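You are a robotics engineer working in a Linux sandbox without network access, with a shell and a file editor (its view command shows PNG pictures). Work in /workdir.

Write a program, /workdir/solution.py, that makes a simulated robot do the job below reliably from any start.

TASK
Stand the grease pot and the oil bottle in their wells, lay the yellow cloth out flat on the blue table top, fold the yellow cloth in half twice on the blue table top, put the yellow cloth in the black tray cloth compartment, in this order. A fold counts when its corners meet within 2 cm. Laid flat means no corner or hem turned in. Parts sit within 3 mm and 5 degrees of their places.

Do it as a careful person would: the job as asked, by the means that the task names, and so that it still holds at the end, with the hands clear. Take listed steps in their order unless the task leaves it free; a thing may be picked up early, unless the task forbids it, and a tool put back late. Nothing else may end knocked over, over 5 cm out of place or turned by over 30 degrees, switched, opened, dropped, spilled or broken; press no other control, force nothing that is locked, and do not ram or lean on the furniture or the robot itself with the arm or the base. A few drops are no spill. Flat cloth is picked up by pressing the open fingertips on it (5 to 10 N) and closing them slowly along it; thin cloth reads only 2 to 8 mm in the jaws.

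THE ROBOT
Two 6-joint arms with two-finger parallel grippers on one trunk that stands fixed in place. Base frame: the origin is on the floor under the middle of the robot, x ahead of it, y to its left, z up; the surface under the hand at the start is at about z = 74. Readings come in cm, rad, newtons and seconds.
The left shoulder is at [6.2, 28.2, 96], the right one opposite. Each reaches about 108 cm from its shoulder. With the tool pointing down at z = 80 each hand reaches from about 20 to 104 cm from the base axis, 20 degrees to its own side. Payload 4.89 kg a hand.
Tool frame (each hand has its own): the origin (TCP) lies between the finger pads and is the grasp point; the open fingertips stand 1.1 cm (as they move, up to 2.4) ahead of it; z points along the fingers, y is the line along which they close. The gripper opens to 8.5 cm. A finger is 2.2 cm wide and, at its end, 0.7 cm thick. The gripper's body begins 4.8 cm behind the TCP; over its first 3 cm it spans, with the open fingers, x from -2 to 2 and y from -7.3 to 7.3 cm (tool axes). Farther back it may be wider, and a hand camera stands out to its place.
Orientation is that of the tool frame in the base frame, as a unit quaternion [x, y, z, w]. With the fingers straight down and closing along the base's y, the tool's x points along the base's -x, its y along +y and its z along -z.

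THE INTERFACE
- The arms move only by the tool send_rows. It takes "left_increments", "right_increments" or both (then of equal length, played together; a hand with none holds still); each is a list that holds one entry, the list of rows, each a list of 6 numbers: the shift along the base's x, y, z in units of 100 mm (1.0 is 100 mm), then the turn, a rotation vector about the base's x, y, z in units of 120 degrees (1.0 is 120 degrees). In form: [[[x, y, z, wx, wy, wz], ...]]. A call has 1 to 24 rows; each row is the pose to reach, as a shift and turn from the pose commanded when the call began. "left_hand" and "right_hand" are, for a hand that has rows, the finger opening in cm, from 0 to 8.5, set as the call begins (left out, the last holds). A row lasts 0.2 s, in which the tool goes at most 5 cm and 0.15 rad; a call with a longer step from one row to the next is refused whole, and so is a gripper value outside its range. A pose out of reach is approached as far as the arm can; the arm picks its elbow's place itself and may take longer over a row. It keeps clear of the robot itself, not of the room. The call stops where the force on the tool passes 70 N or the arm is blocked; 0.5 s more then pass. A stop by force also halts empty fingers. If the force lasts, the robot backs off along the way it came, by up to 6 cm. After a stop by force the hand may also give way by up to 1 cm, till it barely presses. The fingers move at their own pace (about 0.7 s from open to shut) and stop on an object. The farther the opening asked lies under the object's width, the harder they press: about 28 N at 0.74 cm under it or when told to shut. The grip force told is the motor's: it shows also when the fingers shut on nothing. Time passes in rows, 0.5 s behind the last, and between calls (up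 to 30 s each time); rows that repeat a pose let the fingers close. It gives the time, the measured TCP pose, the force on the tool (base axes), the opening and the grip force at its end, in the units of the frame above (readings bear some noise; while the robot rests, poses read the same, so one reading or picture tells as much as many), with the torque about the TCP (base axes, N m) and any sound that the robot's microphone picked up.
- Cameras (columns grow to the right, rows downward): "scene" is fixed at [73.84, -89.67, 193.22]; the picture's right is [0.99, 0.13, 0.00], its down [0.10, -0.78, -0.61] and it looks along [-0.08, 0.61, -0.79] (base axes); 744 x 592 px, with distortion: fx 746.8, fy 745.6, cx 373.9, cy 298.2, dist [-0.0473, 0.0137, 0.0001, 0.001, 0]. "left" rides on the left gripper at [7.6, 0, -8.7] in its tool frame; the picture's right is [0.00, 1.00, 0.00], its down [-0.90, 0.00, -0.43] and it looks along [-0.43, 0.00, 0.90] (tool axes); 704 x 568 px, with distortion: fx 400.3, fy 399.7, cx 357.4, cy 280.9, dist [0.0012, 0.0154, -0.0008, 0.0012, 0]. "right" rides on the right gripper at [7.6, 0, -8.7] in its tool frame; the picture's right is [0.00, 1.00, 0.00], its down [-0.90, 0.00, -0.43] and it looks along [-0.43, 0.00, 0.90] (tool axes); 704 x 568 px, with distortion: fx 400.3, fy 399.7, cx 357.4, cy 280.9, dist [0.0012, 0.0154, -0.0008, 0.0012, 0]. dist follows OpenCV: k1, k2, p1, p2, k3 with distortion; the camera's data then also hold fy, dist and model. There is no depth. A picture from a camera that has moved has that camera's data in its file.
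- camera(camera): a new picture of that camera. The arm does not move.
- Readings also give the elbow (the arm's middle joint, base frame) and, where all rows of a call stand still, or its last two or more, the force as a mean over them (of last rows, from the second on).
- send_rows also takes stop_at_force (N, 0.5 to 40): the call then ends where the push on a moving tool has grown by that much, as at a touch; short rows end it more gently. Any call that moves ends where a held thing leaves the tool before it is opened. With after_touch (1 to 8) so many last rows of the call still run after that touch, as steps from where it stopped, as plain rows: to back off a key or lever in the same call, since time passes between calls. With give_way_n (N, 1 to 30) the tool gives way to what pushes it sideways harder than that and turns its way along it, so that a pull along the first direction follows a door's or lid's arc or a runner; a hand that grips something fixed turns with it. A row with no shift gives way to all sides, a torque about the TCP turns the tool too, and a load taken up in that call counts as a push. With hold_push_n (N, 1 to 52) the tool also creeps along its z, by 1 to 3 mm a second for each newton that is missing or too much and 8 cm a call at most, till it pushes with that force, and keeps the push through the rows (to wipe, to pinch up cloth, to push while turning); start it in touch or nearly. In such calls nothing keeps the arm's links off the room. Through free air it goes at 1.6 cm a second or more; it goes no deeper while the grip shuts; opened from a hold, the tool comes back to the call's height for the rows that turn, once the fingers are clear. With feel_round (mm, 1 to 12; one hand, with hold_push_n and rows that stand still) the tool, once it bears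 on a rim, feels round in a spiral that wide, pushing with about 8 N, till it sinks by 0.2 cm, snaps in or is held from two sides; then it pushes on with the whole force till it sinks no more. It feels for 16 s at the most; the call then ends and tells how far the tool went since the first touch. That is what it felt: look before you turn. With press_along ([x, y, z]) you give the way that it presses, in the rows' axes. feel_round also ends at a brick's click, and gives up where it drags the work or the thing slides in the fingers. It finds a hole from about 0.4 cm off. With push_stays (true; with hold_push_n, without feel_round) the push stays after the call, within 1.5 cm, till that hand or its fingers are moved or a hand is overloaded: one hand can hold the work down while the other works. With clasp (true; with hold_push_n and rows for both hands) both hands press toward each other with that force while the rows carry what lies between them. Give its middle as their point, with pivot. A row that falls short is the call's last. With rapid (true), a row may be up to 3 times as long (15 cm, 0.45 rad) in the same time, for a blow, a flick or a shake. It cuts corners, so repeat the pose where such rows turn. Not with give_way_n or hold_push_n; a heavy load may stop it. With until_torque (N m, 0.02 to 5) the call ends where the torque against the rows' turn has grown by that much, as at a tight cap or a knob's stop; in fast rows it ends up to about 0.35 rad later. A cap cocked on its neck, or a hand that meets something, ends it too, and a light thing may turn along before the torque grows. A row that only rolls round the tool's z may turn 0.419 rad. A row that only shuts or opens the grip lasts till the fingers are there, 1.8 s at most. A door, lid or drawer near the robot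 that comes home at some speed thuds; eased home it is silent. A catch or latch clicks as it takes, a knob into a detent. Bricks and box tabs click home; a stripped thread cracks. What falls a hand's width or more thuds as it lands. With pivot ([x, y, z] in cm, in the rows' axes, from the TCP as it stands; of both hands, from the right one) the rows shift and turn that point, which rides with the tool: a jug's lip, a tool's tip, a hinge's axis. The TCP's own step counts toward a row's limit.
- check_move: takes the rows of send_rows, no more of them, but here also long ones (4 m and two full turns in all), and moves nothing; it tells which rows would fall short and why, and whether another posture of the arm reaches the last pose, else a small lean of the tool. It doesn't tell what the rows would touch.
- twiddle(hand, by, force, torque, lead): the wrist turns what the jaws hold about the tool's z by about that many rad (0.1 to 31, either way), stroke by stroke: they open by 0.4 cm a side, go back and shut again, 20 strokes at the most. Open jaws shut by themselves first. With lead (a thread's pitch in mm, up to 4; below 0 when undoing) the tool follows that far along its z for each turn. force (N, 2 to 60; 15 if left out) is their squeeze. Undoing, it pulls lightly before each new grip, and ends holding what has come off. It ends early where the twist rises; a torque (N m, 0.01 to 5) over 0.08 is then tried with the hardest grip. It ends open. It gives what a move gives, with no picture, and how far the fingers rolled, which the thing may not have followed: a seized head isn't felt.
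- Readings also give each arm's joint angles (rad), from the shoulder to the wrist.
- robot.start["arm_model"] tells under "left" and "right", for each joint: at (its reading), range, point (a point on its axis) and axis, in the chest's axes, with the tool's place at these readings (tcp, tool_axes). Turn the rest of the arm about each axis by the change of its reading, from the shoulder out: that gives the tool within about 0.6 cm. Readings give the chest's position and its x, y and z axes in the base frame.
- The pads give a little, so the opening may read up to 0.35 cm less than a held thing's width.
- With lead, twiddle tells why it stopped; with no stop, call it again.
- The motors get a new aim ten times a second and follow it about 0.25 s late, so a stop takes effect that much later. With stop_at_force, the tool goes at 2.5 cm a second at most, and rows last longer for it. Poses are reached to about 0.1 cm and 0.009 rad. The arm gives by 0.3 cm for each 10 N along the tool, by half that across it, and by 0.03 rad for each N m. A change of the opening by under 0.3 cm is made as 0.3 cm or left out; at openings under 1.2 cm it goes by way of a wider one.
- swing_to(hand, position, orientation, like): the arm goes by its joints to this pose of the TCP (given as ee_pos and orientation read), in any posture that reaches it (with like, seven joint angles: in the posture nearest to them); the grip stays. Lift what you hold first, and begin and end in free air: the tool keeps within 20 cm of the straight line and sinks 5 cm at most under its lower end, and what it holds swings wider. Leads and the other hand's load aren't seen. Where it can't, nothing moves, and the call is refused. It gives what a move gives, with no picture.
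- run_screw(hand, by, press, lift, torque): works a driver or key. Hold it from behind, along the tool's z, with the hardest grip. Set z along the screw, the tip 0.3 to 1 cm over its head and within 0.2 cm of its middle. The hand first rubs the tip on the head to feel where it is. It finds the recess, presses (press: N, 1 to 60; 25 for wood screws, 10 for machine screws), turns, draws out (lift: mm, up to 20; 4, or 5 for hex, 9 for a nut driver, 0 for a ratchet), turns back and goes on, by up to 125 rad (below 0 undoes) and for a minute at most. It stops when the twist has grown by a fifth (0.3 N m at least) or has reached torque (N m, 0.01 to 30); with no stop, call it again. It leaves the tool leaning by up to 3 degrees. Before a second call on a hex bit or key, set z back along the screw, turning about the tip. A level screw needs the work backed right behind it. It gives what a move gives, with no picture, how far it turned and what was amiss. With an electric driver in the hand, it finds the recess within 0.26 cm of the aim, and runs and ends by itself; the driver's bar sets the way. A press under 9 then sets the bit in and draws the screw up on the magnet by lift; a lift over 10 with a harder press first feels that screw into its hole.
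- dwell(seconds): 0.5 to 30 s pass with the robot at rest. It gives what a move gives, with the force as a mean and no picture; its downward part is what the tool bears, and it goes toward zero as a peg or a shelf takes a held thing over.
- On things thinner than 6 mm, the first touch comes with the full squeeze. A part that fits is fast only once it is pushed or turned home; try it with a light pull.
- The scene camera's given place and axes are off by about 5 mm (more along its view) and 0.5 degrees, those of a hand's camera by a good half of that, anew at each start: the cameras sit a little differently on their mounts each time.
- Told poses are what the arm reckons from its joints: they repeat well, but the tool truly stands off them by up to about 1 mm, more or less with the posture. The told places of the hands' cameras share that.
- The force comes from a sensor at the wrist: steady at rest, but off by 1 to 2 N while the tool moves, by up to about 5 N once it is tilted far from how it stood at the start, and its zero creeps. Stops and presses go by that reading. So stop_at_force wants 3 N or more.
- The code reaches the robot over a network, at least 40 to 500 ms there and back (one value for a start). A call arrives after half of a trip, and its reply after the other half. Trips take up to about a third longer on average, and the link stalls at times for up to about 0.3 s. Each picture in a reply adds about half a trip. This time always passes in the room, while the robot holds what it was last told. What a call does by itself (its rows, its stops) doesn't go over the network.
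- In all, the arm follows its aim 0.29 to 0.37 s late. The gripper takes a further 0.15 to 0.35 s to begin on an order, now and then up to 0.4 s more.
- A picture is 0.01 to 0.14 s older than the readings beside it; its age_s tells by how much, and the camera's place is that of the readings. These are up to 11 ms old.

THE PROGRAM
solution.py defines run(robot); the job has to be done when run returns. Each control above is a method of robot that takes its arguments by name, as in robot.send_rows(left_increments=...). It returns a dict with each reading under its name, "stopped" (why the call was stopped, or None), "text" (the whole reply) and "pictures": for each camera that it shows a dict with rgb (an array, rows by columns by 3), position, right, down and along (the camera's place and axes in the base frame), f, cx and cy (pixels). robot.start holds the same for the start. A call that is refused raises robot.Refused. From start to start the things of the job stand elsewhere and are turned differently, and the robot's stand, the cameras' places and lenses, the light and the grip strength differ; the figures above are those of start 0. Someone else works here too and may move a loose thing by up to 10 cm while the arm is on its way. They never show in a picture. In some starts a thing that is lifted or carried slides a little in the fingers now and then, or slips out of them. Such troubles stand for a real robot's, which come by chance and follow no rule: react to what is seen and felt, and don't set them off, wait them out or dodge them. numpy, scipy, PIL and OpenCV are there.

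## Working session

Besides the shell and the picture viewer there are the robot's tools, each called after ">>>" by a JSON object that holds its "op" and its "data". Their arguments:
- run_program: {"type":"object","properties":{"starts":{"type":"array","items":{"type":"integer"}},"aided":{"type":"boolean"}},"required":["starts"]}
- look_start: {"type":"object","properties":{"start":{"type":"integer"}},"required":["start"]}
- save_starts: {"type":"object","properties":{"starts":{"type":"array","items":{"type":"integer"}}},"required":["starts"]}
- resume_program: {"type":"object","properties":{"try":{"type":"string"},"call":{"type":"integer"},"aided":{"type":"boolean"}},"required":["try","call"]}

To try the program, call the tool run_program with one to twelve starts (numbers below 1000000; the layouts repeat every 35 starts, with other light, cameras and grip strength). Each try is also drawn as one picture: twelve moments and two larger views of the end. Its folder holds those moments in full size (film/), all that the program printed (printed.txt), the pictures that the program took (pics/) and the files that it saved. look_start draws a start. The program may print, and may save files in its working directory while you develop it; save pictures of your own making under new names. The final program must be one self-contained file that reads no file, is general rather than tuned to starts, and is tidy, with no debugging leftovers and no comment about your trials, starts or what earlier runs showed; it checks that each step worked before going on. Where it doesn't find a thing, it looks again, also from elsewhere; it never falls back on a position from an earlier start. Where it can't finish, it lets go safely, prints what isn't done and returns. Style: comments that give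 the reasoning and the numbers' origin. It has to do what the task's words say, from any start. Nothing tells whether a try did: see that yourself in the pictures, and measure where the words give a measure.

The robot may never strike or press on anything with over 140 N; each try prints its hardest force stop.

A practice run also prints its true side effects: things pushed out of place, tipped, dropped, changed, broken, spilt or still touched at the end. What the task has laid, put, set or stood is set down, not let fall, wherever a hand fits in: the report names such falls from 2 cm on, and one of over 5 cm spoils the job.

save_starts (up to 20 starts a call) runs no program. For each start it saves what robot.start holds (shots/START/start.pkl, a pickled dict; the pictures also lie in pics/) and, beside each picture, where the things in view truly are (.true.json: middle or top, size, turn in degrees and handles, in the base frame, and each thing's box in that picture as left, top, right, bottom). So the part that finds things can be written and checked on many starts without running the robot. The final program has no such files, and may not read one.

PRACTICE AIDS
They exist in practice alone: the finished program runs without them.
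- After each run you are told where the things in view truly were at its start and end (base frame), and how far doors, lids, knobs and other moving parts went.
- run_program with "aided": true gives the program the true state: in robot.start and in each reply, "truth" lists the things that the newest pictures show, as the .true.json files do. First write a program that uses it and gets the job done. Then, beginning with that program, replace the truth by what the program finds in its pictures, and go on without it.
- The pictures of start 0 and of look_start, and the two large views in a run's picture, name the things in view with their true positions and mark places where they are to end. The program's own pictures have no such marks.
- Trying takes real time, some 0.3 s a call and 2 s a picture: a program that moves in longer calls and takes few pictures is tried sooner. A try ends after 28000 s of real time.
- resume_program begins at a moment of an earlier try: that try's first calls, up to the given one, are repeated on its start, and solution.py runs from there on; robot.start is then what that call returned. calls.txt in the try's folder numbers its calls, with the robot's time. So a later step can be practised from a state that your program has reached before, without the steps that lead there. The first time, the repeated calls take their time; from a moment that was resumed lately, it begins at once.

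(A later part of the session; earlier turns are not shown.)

```bash
cd /workdir && cat dev/e_cloth.py | grep -v '# DEV$'
```

```text
# ---------------------------------------------------------------------------
# Seeing the cloth: its outline, its corners, and the ridges on it.
# ---------------------------------------------------------------------------

CLOTH_SIDE = 31.3  # as it lies, from top views
CLOTH_Z = TABLE_Z + 0.15
AHEAD = np.array([1.0, 0.0])


def cloth_in(bench, shot, near, size=70, z=CLOTH_Z):
    """The cloth's outline in the shot, or None. The bounds keep the cork top and the bottle out."""
    view = TopView(shot, near, size, z, 10)
    mask = view.yellow() & view.within(bench.low - 4, bench.high - [0, 1.5])
    patches = view.patches(cv2.morphologyEx(mask.astype(np.uint8), cv2.MORPH_OPEN, disc(1)), 60, join=0.4)
    return patches[0] if patches else None


def find_cloth(bench, near, height=46, z=CLOTH_Z):
    """The cloth's whole outline, seen from nearly straight above."""
    middle = (bench.low + bench.high) / 2
    elsewhere = [middle + offset for offset in ((0, -10), (-12, 15), (15, 10), (0, -25))]
    for attempt in range(7):
        # The picture reaches less far towards the robot than past the fingers.
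        shot = bench.look(bench.nearer(near), near - [height / 20, 0], height)
        cloth = cloth_in(bench, shot, near, 90 if attempt else 70, z)
        if cloth is not None and cloth.whole and dist(cloth.middle, near) < 8:
            return cloth
        if cloth is None:
            near, height = elsewhere[attempt % len(elsewhere)], 58
        else:
            near, height = cloth.box.mean(0), height if cloth.whole else min(height + 7, 62)
    raise Trouble("the cloth is not to be seen in full")


def lies_as_seen(bench, hand, cloth, xy):
    """Whether the hand's camera shows no bare table round xy where the outline has cloth."""
    view = TopView(bench.shoot(hand), xy, 30, CLOTH_Z, 4)
    margin = 1.0 if is_neat(cloth) else 2.5  # a heap hides table behind it
    return np.sum(view.inside(cloth, margin) & view.hued(185, 230, 0.1)) < 5 * view.scale**2


def ridges_of(cloth, margin):
    """The places, so far inside the outline, where the shade changes steeply; each stands for a square millimetre.

    On smooth cloth the brightness changes by under a half in a cm; at the edge of a flap by more than its whole.
    """
    view = cloth.view
    shade = cv2.GaussianBlur(np.log(view.rgb.sum(axis=2) + 0.05), (0, 0), 1.2)
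    return view.places[view.inside(cloth, margin) & (np.hypot(*np.gradient(shade)) * view.scale > 0.8)]


def evenly(outline, step=0.1):
    """The outline, anticlockwise, in equal steps."""
    ring = outline if cv2.contourArea(outline.astype(np.float32), True) > 0 else outline[::-1]
    ring = np.mean([np.roll(ring, k, axis=0) for k in (-1, 0, 1)], axis=0)
    ring = np.vstack([ring, ring[:1]])
    along = np.r_[0, np.cumsum(np.linalg.norm(np.diff(ring, axis=0), axis=1))]
    marks = np.arange(0, along[-1], step)
    return np.column_stack([np.interp(marks, along, column) for column in ring.T])


def line_through(points):
    """A point on the best line, its direction (from the first point to the last), and the scatter."""
    middle = points.mean(0)
    _, spreads, axes = np.linalg.svd(points - middle, full_matrices=False)
    return middle, axes[0] * np.sign(axes[0] @ (points[-1] - points[0])), spreads[1] / np.sqrt(len(points))


def crossing(a, b):
    """Where two lines from line_through meet."""
    return a[0] + a[1] * ((b[0] - a[0]) @ left_of(b[1])) / (a[1] @ left_of(b[1]))


class Corner(NamedTuple):
    tip: np.ndarray
    inwards: np.ndarray
    doubt: float  # about 1 for a true corner lying flat, 5 or more for a fold


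def corners_of(cloth):
    """The outline's pointed places. A true corner has straight hems at right angles and a sharp tip."""
    ring = evenly(cloth.outline)
    back, ahead = (np.roll(ring, k, axis=0) - ring for k in (20, -20))
    angles = (np.arctan2(back[:, 1], back[:, 0]) - np.arctan2(ahead[:, 1], ahead[:, 0])) % (2 * np.pi)
    corners = []
    for k in np.flatnonzero(angles < 2.45):
        if angles[k] > np.take(angles, range(k - 18, k + 19), mode="wrap").min():
            continue
        hems = [line_through(np.take(ring, k + way * np.arange(5, 36), axis=0, mode="wrap")) for way in (-1, 1)]
        angle = np.arccos(np.clip(hems[0][1] @ hems[1][1], -1, 1))
        blunt = dist(crossing(*hems), ring[k]) if 0.3 < angle < 2.7 else 1.5
        doubt = np.linalg.norm([(angle - np.pi / 2) / 0.14, blunt / 0.22, hems[0][2] / 0.06, hems[1][2] / 0.06])
        corners.append(Corner(ring[k], unit(unit(back[k]) + unit(ahead[k])), float(doubt)))
    # Any bulge will do where no corner can be had.
    for k in np.flatnonzero(angles < 3.1):
        if all(dist(ring[k], corner.tip) > 4 for corner in corners):
            corners.append(Corner(ring[k], unit(left_of(ahead[k] - back[k])), 12.0))
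    return sorted(corners, key=lambda corner: corner.doubt)


class Quadrangle:
    """The four straight sides that fit an outline, and how far it falls short of each corner and strays from each side."""

    def __init__(self, patch):
        ring, lines, dents = evenly(patch.outline), [], []
        box = patch.box if cv2.contourArea(patch.box.astype(np.float32), True) > 0 else patch.box[::-1]
        marks = [np.argmin(np.linalg.norm(ring - corner, axis=1)) for corner in box]
        for a, b in zip(marks, np.roll(marks, -1)):
            points = np.take(ring, np.arange(a, a + max((b - a) % len(ring), 24)), axis=0, mode="wrap")
            points = points[len(points) // 12:-len(points) // 12]
            lines.append(line_through(points))
            dents.append(np.abs((points - lines[-1][0]) @ left_of(lines[-1][1])).max())
        self.corners = np.array([crossing(lines[k - 1], lines[k]) for k in range(4)])  # anticlockwise
        self.middle, self.dents = self.corners.mean(0), np.array(dents)
        self.sides = np.linalg.norm(np.roll(self.corners, -1, axis=0) - self.corners, axis=1)
        self.missing = np.array([max(-patch.depth_of(corner), 0) for corner in self.corners])

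    def facing(self, way):
        """The corners, anticlockwise from the right end of the side that faces this way."""
        sides = np.roll(self.corners, -1, axis=0) - self.corners
        return np.roll(self.corners, -np.argmax([unit(side) @ left_of(way) for side in sides]), axis=0)


def is_neat(cloth):
    return cloth.area > 0.88 * cloth.width * cloth.length


def is_open(cloth):
    return cloth.area > 0.9 * CLOTH_SIDE**2 and is_neat(cloth)


def unevenness(cloth):
    """1 or less where the cloth lies flat: all of it shows, with straight hems and four corners."""
    if not is_open(cloth):
        return np.inf
    quad = Quadrangle(cloth)
    shortfall = CLOTH_SIDE - quad.sides
    return max(quad.missing.max() / 1.2, quad.dents.max() / 0.7, shortfall.max() / 1.5, (shortfall[:2] + shortfall[2:]).max() / 1.6)


# ---------------------------------------------------------------------------
# Pinching the cloth up and smoothing it
# ---------------------------------------------------------------------------

EMPTY = 0.03  # empty jaws read 0, one layer 0.07 or more


class Pinch(NamedTuple):
    """A way to pinch up the cloth's edge."""
    gap: float      # of the jaws as they come down
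    outside: float  # how far off the edge the outer finger then stands
    lean: float     # inwards, so that the outer finger runs on the table beside thick cloth
    slide: float    # inwards, before the jaws shut

    def holds(self):
        """The length of cloth that it takes up."""
        return self.gap - self.outside + self.slide


PLAIN = Pinch(2.6, 0.0, 0.0, 0.0)
LEANING = Pinch(3.2, 0.5, 0.1, 0.0)
SCOOP = Pinch(3.5, 0.7, 0.08, 1.5)  # takes loose layers together
DEEP = Pinch(4.0, -1.0, 0.0, 0.0)


def tips_short(gap):
    """How far open fingertips stand behind shut ones; the fingers swing on 5.7 cm links."""
    return 5.7 - np.sqrt(5.7**2 - max(gap / 2 - 0.5, 0)**2)


def on_table(hand, xy, yaw, lean=(0.0, 0.0)):
    """A pinching pose; to reach far it leans only so that both fingertips still touch."""
    p = within_reach(hand, pose(xy, TABLE_Z, yaw, lean), towards(yaw), most=0.5)
    return raised(p, 1.1 * np.sin(np.linalg.norm(p[4:])))


class Grip(NamedTuple):
    """Where and how a hand pinches."""
    hand: str
    edge: np.ndarray     # the place on the cloth's edge
    inwards: np.ndarray  # from there into the cloth
    along: np.ndarray    # the edge, away from the corner
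    yaw: float
    pinches: tuple       # the first is used, the others are in reserve

    def poses(self):
        """Where the fingers come down, and where they shut."""
        pinch, closing = self.pinches[0], left_of(towards(self.yaw))
        closing = closing * np.sign(closing @ self.inwards)
        middle = self.edge + (pinch.gap / 2 - pinch.outside) * self.inwards
        # Leaning sideways, only the fingertips' corners touch, 1 cm from their middles.
        sideways = on_table(self.hand, middle, self.yaw)[4:] @ self.along
        p = on_table(self.hand, middle + np.clip(sideways / 0.15, 0, 1) * self.along, self.yaw)
        p += [0, 0, pinch.gap / 2 * np.sin(pinch.lean), 0, *(pinch.lean * closing)]
        return p, p + [*(pinch.slide * closing), 0, 0, 0, 0]

    def possible(self, bench):
        return all(Arm(self.hand, p).fits and bench.room(self.hand, p, self.pinches[0].gap) > 0.1 for p in self.poses())


def passable(bench, ways, margin=1.0):
    """Whether the hands' poses are all in reach and clear of the room and of each other."""
    return (all(Arm(hand, p).fits and bench.room(hand, p) > margin for hand, way in ways.items() for p in way)
            and (len(ways) == 1 or min(map(clearance, ways["left"], ways["right"])) > margin))


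def hover(bench, cloth, poses, jaws):
    """Takes the hands to these poses over the cloth; tells whether it still lies where it was seen."""
    bench.travel(poses, jaws)
    if all(lies_as_seen(bench, hand, cloth, p[:2]) for hand, p in poses.items()):
        return True
    if dist(find_cloth(bench, cloth.middle).middle, cloth.middle) > 1:
        return False
    bench.travel(poses, jaws)
    return True


def holding(body, hands=HANDS, least=EMPTY):
    return [hand for hand in hands if body.gap(hand) > least]


def pinch_up(body, grips, push):
    """Presses the open fingertips on the cloth with push newtons, shuts them slowly and lifts them a little."""
    gaps = {grip.hand: grip.pinches[0].gap for grip in grips}
    poses = {grip.hand: grip.poses() for grip in grips}
    body.move({hand: raised(down, 1.4) for hand, (down, _) in poses.items()}, speed=3)
    body.move({hand: raised(down, -1.1) for hand, (down, _) in poses.items()}, speed=0.5, stop_at_force=4)
    body.stay(poses, 2, hold_push_n=push)
    if any(grip.pinches[0].slide for grip in grips):
        body.move({hand: body.at(hand) + shut - down for hand, (down, shut) in poses.items()}, speed=0.4, hold_push_n=5)
    for share in (0.5, 0):
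        body.stay(poses, 2, {hand: 1.5 + share * (gap - 1.5) for hand, gap in gaps.items()}, hold_push_n=push + 1)
    body.set_jaws(dict.fromkeys(poses, 0))
    # On the table the fingertips may stick short of the full squeeze.
    body.follow({hand: [raised(body.at(hand), up) for up in (0.2, 1.5)] for hand in poses}, speed=0.2)


def next_try(bench, grip):
    """The grip with its next pinch, at the place where the hand's camera now shows the cloth's edge."""
    bench.body.move({grip.hand: raised(grip.poses()[0], 8)}, jaws={grip.hand: grip.pinches[1].gap})
    view = TopView(bench.shoot(grip.hand), grip.edge, 7, CLOTH_Z, 10)
    offsets = view.places[view.yellow()] - grip.edge
    depths = offsets[np.abs(offsets @ left_of(grip.inwards)) < 1] @ grip.inwards
    shift = np.percentile(depths, 2) if len(depths) > 100 else 0
    return grip._replace(edge=grip.edge + shift * grip.inwards, pinches=grip.pinches[1:])


def take(bench, cloth, grips, least=EMPTY):
    """Pinches the cloth up; a hand whose jaws read under least tries again. Gives the grips that hold, or None after letting go."""
    body, grips = bench.body, dict(grips)
    if not hover(bench, cloth, {hand: raised(grip.poses()[0], 10) for hand, grip in grips.items()},
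                 {hand: grip.pinches[0].gap for hand, grip in grips.items()}):
        return None
    pinch_up(body, grips.values(), 6)
    for hand in grips:
        while not holding(body, [hand], least) and len(grips[hand].pinches) > 1:
            grips[hand] = next_try(bench, grips[hand])
            if grips[hand].possible(bench):
                pinch_up(body, [grips[hand]], 8)
            else:
                body.set_jaws({hand: 0})
    if len(holding(body, grips, least)) == len(grips):
        return grips
    body.set_jaws(dict.fromkeys(grips, 2.5))
    return None


def let_go_of_hem(body, hands, way):
    """Opens the hands just over the table and draws them off along way."""
    if any(body.at(hand)[2] > TABLE_Z + 4 for hand in hands):  # they have been held up on the way down
        body.move({hand: raised(body.at(hand), TABLE_Z + 2.8 - body.at(hand)[2]) for hand in hands}, speed=0.5, stop_at_force=5)
    body.set_jaws(dict.fromkeys(hands, 2.5))
    body.follow({hand: [within_reach(hand, body.at(hand) + [*(3.5 * way), up, 0, 0, 0]) for up in (0.3, 6)] for hand in hands}, speed=1.5)


def smooth(bench, edge, out, stroke=3.5, bend=1.2):
    """Irons a turned-up tip outwards, up to edge, by opening the jaws on the cloth.

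    The tip springs back unless it is bent a little the other way, so the fingers then close by bend and open again.
    """
    body, narrow, span = bench.body, 1.4, 3.6
    wide = min(narrow + stroke, OPEN)

    def at(hand, yaw, gap, back=0.0):
        """The pose with the outer finger so far back from the edge."""
        return on_table(hand, edge - (0.55 + back + gap / 2) * out, yaw)

    def work(p, gaps, push):
        """The hand shifts by half of each change in the jaws: the inner finger stays put and pins the cloth."""
        body.move({hand: raised(p, -1.5)}, speed=0.5, stop_at_force=4)
        body.stay([hand], 2, hold_push_n=push)
        for before, gap in zip(gaps, gaps[1:]):
            body.send({hand: [[*map(float, (gap - before) / 2 * out / 10), 0, 0, 0, 0]] * 3}, {hand: gap}, hold_push_n=push)

    choices = [(hand, closing_along(out, turn)) for hand in HANDS for turn in (-1.5, 1.5)]
    choices = [(hand, yaw) for hand, yaw in choices if all(
        Arm(hand, at(hand, yaw, gap)).fits and bench.room(hand, raised(at(hand, yaw, gap), 0.5), gap) > 0 for gap in (span, wide))]
    if not choices:
        return
    hand, yaw = min(choices, key=lambda choice: 10 * np.linalg.norm(at(*choice, span)[4:]) + 0.1 * abs(choice[1])
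                    + Arm(choice[0], at(*choice, span)).stretch / 100)
    start, press = at(hand, yaw, narrow, wide - narrow), at(hand, yaw, span)
    bench.travel({hand: raised(start if stroke else press, 3), other(hand): PARK[other(hand)]}, {hand: narrow if stroke else span})
< truncated lines 306-317 >
...up hem outwards, up to edge, and presses it flat.

    A finger that rubbed on the cloth would drag the top layer off the others. So the inner finger pins
    the cloth while the outer one opens just over it; only then does the hand tip forward onto the hem.
    """
    body, narrow, wide = bench.body, 1.4, 6.0
    pin = edge - (0.9 + wide) * out

    def at(hand, yaw, gap, over):
        """The pose with the inner finger on its place and the outer one so far over the cloth."""
        lean, short = over / (gap + 0.7), tips_short(gap)
        p = on_table(hand, pin + (gap / 2 + short * lean) * out, yaw)
        return p + [0, 0, (gap / 2 + 0.7) * lean - short, 0, *(lean * out)]

    def change(gap, over, push):
        shift = at(hand, yaw, gap, over) - at(hand, yaw, *state)
        state[:] = gap, over
        now = body.at(hand)
        body.send({hand: [body.row(now, now + shift)] * 3}, {hand: gap}, hold_push_n=push)

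    choices = [(hand, closing_along(out, turn)) for hand in HANDS for turn in (-1.5, 1.5)]
    choices = [(hand, yaw) for hand, yaw in choices if all(
        Arm(hand, at(hand, yaw, *state)).fits and bench.room(hand, raised(at(hand, yaw, *state), 0.5), state[0]) > 0
        for state in ((narrow, 0.5), (wide, 0)))]
    if not choices:
        return
    hand, yaw = min(choices, key=lambda choice: 10 * np.linalg.norm(at(*choice, wide, 0)[4:]) + 0.1 * abs(choice[1])
                    + Arm(choice[0], at(*choice, wide, 0)).stretch / 100)
    state = [narrow, 0.5]
    bench.travel({hand: raised(at(hand, yaw, *state), 3), other(hand): PARK[other(hand)]}, {hand: narrow})
    body.move({hand: raised(at(hand, yaw, *state), -1)}, speed=0.5, stop_at_force=4)
    for gap in np.linspace(narrow, wide, 4)[1:]:
        change(gap, 0.5, 4)
    change(wide, -0.1, 7)
    body.move({hand: raised(body.at(hand), 5)}, speed=2)


# ---------------------------------------------------------------------------
# Laying the cloth out. It is taken by two corners, hung up taut, and drawn
# down onto the table towards the robot. Where a grip was no true corner, the
# cloth still opens further and shows more corners for the next round.
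# ---------------------------------------------------------------------------

LEANS = (0.6, 0.4, 0.2, 0.0)  # of fingers that lay a hem down, the best first
TRUE_CORNER = 4  # the doubt up to which a corner is treated as a true one


def lane(bench, width=0.0):
    """Where so wide a cloth is laid down: from this far x to this near x, along this y.

    Nearer in than 46 cm the wrists crowd each other, the knuckles need 9 cm to the wall, and the
    folds need room beside the tray. A draw of 37 cm, more than the cloth's length, drags its far hem straight.
    """
    near = max(bench.low[0] + 6, 46)
    tray_side = bench.tray.point([TRAY_LOW, (TRAY_HIGH[0], TRAY_LOW[1])])[:, 1].min()
    return min(near + 37, bench.high[0] - 9), near, tray_side - max(21, width / 2 + 5)


def release_height(lean):
    """Upright fingers set down on the table would crease the cloth round their tips; leaning ones may go lower."""
    return 2.8 - 1.3 * lean


def grip_for_laying(hand, corner, partner, half_turns, skew):
    """A true corner is taken square to the hem that leads to its partner, with the outer finger just off that hem.

    Fingers that pull along the hem would hold it taut between them, and a pinch on the very tip creases it for good.
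    """
    if corner.doubt > TRUE_CORNER:
        edge, inwards, along, pinches = corner.tip + 0.2 * corner.inwards, corner.inwards, np.zeros(2), (PLAIN, SCOOP, DEEP)
    else:
        hems = [towards(heading(corner.inwards) + turn) for turn in (-np.pi / 4, np.pi / 4)]
        inwards, along = sorted(hems, key=lambda hem: hem @ (partner.tip - corner.tip))
        edge, pinches = corner.tip + 1.3 * along, (PLAIN, LEANING, SCOOP)
    return Grip(hand, edge, inwards, along, closing_along(inwards, half_turns * np.pi) + skew, pinches)


class Lay:
    """The way by which two grips hang the cloth up and lay it down towards the robot, with the hands abreast."""

    HEIGHT = 36  # the hanging cloth is just off the table

    def __init__(self, bench, cloth, corners, styles):
        """styles gives for each hand the half turns of its wrist, and how far its jaws are askew to the corner."""
        self.bench = bench
        self.far, self.near, _ = lane(bench)
        across = unit(corners[0].tip - corners[1].tip)
        inwards = left_of(across) * np.sign(left_of(across) @ (cloth.middle - corners[0].tip))
        self.turn = wrap(np.pi / 2 - heading(across))
        self.straight = is_open(cloth) and all(corner.doubt <= TRUE_CORNER for corner in corners)
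        self.hold({hand: grip_for_laying(hand, corner, partner, *style)
                   for hand, corner, partner, style in zip(HANDS, corners, corners[::-1], styles)})
        # In the air the pinched edges are turned to lie along the line between the hands.
        self.yaws = {hand: grip.yaw - skew + wrap(heading(inwards) - heading(grip.inwards), np.pi) + self.turn
                     for (hand, grip), (_, skew) in zip(self.grips.items(), styles)}
        self.cost = abs(self.turn) + 4 * sum(abs(skew) for _, skew in styles) + sum(
            0.3 * abs(p[3] - Arm(hand, p).bearing) + 0.5 * abs(self.yaws[hand] + SIDE[hand] * np.pi / 2)
            + 3 * np.linalg.norm(p[4:]) for hand, p in self.starts.items())

    def hold(self, grips):
        self.grips, self.starts = grips, {hand: grip.poses()[1] for hand, grip in grips.items()}
        self.width = dist(*(p[:2] for p in self.starts.values()))

    def abreast(self, width, stations):
        """Both hands' poses at these (x, height, lean), so far apart."""
        y = lane(self.bench, width)[2]
        return {hand: [within_reach(hand, pose((x, y + SIDE[hand] * width / 2), TABLE_Z + z, self.yaws[hand], (lean, 0)))
                       for x, z, lean in stations] for hand in HANDS}

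    def up(self):
        start = np.mean([p[:2] for p in self.starts.values()], axis=0)
        end, ways = np.array([self.far - 8, lane(self.bench, self.width)[2]]), {hand: [] for hand in HANDS}
        for share in np.linspace(0, 1, 9)[1:]:
            turned = np.clip((share - 0.25) / 0.75, 0, 1)
            across = towards(np.pi / 2 - self.turn * (1 - turned)) * (self.width / 2 - min(1, 4 * share))
            for hand, grip in self.starts.items():
                ways[hand].append(within_reach(hand, pose(
                    start + turned * (end - start) + SIDE[hand] * across, TABLE_Z + self.HEIGHT * min(1, 1.6 * share),
                    grip[3] + turned * (self.yaws[hand] - grip[3]))))
        return ways

    def down(self, width, lean=0.0):
        return self.abreast(width, [(self.far, 33, 0), (self.far - 4, 27.5, 0), ((self.far + self.near) / 2, 16, 0.2 * lean),
                                    (self.near + 6, 5, 0.9 * lean), (self.near, release_height(lean), lean)])

    def possible(self):
        return (all(grip.possible(self.bench) for grip in self.grips.values()) and clearance(*self.starts.values()) > 1
                and passable(self.bench, self.down(29)) and passable(self.bench, self.up()))


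def plan_lay(bench, cloth, tried):
    """The lay by the likeliest pair of neighbouring corners that the hands can take. tried holds pairs of places."""
    pairs = []
    for a, b in itertools.permutations(corners_of(cloth)[:14], 2):
        span, turn = dist(a.tip, b.tip), abs(wrap(np.pi / 2 - heading(a.tip - b.tip)))
        again = sum(all(min(dist(corner.tip, xy) for xy in places) < 3.5 for corner in (a, b)) for places in tried)
        if span > 12 and turn < 2.2:
            doubt = np.log(max(a.doubt, 1.5) * max(b.doubt, 1.5))
            # A pinch bends the tip under. Only on the cloth's other side can that be smoothed out.
            same_side = left_of(a.tip - b.tip) @ (cloth.middle - a.tip) < 0
            pairs.append((doubt - min(span, 31) / 20 + 2 * (span > CLOTH_SIDE + 1.5) + 1.2 * again + 0.2 * turn
                          + same_side * (3 if is_open(cloth) else 0.05), a, b))
    styles = list(itertools.product((-1, 0, 1), (-0.5, 0, 0.5)))
    for cost, a, b in sorted(pairs, key=lambda pair: pair[0]):
        lays = [Lay(bench, cloth, (a, b), both) for both in itertools.product(styles, repeat=2)]
        for lay in sorted(lays, key=lambda lay: lay.cost):
            if lay.possible():
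                return lay
    return None


def spread(bench, lay):
    """Hangs the pinched cloth up, draws it taut and lays it down; gives the places where it was let go."""
    body, width = bench.body, lay.width - 0.3
    body.carry(lay.up(), speed=3)
    if len(holding(body)) == 2 and not lay.straight:
        body.follow(lay.abreast(lay.width, [(lay.far - 8, lay.HEIGHT, 0)]), speed=3)
        body.follow(lay.abreast(42, [(lay.far - 8, lay.HEIGHT, 0)]), speed=0.5, stop_at_force=3.5)
        width = dist(*(body.at(hand)[:2] for hand in HANDS)) - 0.8  # slack, so that the hem is not stretched
    lean = next((lean for lean in LEANS if passable(bench, lay.down(width, lean))), 0)
    down = lay.down(width, lean)
    if len(holding(body)) == 2:
        body.move({hand: way[0] for hand, way in down.items()}, speed=2)
        body.carry({hand: way[1:] for hand, way in down.items()}, speed=2.5)
        let_go_of_hem(body, HANDS, -AHEAD)
    elif holding(body):
        lay_alone(bench, holding(body)[0])
    else:
        body.set_jaws(dict.fromkeys(HANDS, OPEN))
    return [way[-1][:2] for way in down.values()]


def lay_alone(bench, hand):
    """One hand lifts the cloth clear, even if it hangs by its diagonal, and lays it down in the lane."""
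    body, (far, near, y), height = bench.body, lane(bench), TABLE_Z + 46
    body.set_jaws({other(hand): OPEN})
    body.follow(bench.ways_to({other(hand): PARK[other(hand)]})[0])
    now = body.at(hand)
    tops = [within_reach(hand, pose((x, y), height, now[3])) for x in np.linspace(far, near, 12)]
    top = next((p for p in tops if Arm(hand, p).fits), tops[-1])
    way = [*between(now, pose(now, height, now[3]), 4), top, *between(pose(top, TABLE_Z + 38, now[3]), pose((near, y), TABLE_Z + 2.8, now[3]), 4)]
    body.carry({hand: [within_reach(hand, p) for p in way]}, speed=3)
    let_go_of_hem(body, [hand], -AHEAD)


def fetch(bench, cloth):
    """Where no two corners can be had, one hand brings the cloth into the lane; it then shows other corners."""
    for corner in [*corners_of(cloth), Corner(cloth.middle, AHEAD, np.inf)]:
        for hand in (bench.nearer(corner.tip), other(bench.nearer(corner.tip))):
            yaw = closing_along(corner.inwards, Arm(hand, pose(corner.tip, TABLE_Z)).bearing)
            grip = Grip(hand, corner.tip, corner.inwards, np.zeros(2), yaw, (DEEP, SCOOP, DEEP))
            if grip.possible(bench):
                bench.travel({other(hand): PARK[other(hand)]})
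                if take(bench, cloth, {hand: grip}):
                    lay_alone(bench, hand)
                return
    raise Trouble("the cloth lies out of reach")


def tip_of(bench, corner, axes):
    """How far the cloth's tip falls short of corner, and how high it stands: from a view straight down and a slanting one.

    axes point outwards along the two hems.
    """
    out, reaches, slants, short = unit(axes.sum(0)), [], [], None
    for aside, slant in ((2, 0.0), (-10, 0.3)):
        shot = bench.look(bench.nearer(corner), corner + aside * out, 22, closing_along(out, 0), slant * out)
        cloth = cloth_in(bench, shot, corner - 3 * out, 20)
        if cloth is None:
            return np.inf, 0.0
        reaches.append(np.max((cloth.outline - corner) @ out))
        slants.append((corner - shot.place[:2]) @ out / (shot.place[2] - TABLE_Z))
        if short is None:  # hems are seldom quite straight, so the tip is measured against their last few cm
            offsets = (cloth.outline - corner) @ axes.T
            hems = [offsets[np.abs(offsets[:, 1 - k] + 3) < 1.5, k].max(initial=-9) for k in (0, 1)]
            short = max(sum(hems) / np.sqrt(2), -0.8) - reaches[0]
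    return short, (reaches[1] - reaches[0]) / (slants[1] - slants[0])


def settle_tips(bench, cloth):
    """Smooths the tips that stand up or lie turned over; gives the outline, and whether all four now lie flat."""
    open_tips, stroked, flat = [0, 1, 2, 3], set(), True
    for bend, share in ((1.2, 0), (1.4, 0.5), (1.5, 0), (1.5, 1), (0, 0)):
        corners = Quadrangle(cloth).facing(AHEAD)
        for k in list(open_tips):
            # Creases from a pinch run along the far or the near hem, so the first bend is square to these.
            axes = np.array([unit(corners[k] - corners[3 - k]), unit(corners[k] - corners[k ^ 1])])
            short, height = tip_of(bench, corners[k], axes)
            if height > (0.3 if short > 0.6 and k in stroked else 0.75) and bend:
                out = unit([1 - share, share] @ axes)
                edge = corners[k] - 1.05 * axes.sum(0) + (0.5 if share == 0.5 else 1.05) * out
                smooth(bench, edge, out, 3.5 + 2 * max(short - 0.8, 0), bend)
            elif 0.5 < short < 5 and k not in stroked and bend:
                stroked.add(k)
                smooth(bench, corners[k] + axes.sum(0), unit(axes.sum(0)), 2 * short + 3, 0)
            else:
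                open_tips.remove(k)
                flat = flat and short <= 0.6 and height < 1.1
        cloth = find_cloth(bench, cloth.middle)
        if not open_tips or not is_open(cloth):
            break
    return cloth, flat and not open_tips


def has_room(bench, cloth):
    """Whether the open cloth lies square, all on the blue top, clear of the tray, and in reach for folding."""
    corners = Quadrangle(cloth).facing(AHEAD)
    return (abs(heading(corners[0] - corners[3])) < 0.35 and np.all(corners > bench.low) and np.all(corners < bench.high)
            and bench.tray.outside(cloth.outline).min() > 2.5 and plan_fold(bench, cloth, FIRST) is not None)


def lay_flat(bench, anew):
    """Lays the cloth out; gives its outline. With anew it is laid at least once, even if it lies flat."""
    near, tried = (bench.low + bench.high) / 2 + [-5, -3], []
    for round_ in range(14):
        cloth = find_cloth(bench, near)
        if is_open(cloth) and (round_ or not anew) and has_room(bench, cloth):
            cloth, tips_flat = settle_tips(bench, cloth)
            if unevenness(cloth) <= 1 and tips_flat:
                return cloth
        near = cloth.middle
        lay = plan_lay(bench, cloth, tried) if len(tried) < 4 else None
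        if lay is None:
            fetch(bench, cloth)
            tried = []
            continue
        grips = take(bench, cloth, lay.grips)
        if grips:
            lay.hold(grips)
            tried = [spread(bench, lay)]
            near = np.mean(tried[0], axis=0) + 12.5 * AHEAD
        else:
            tried.append([p[:2] for p in lay.starts.values()])
    raise Trouble("the cloth does not come to lie flat")
```

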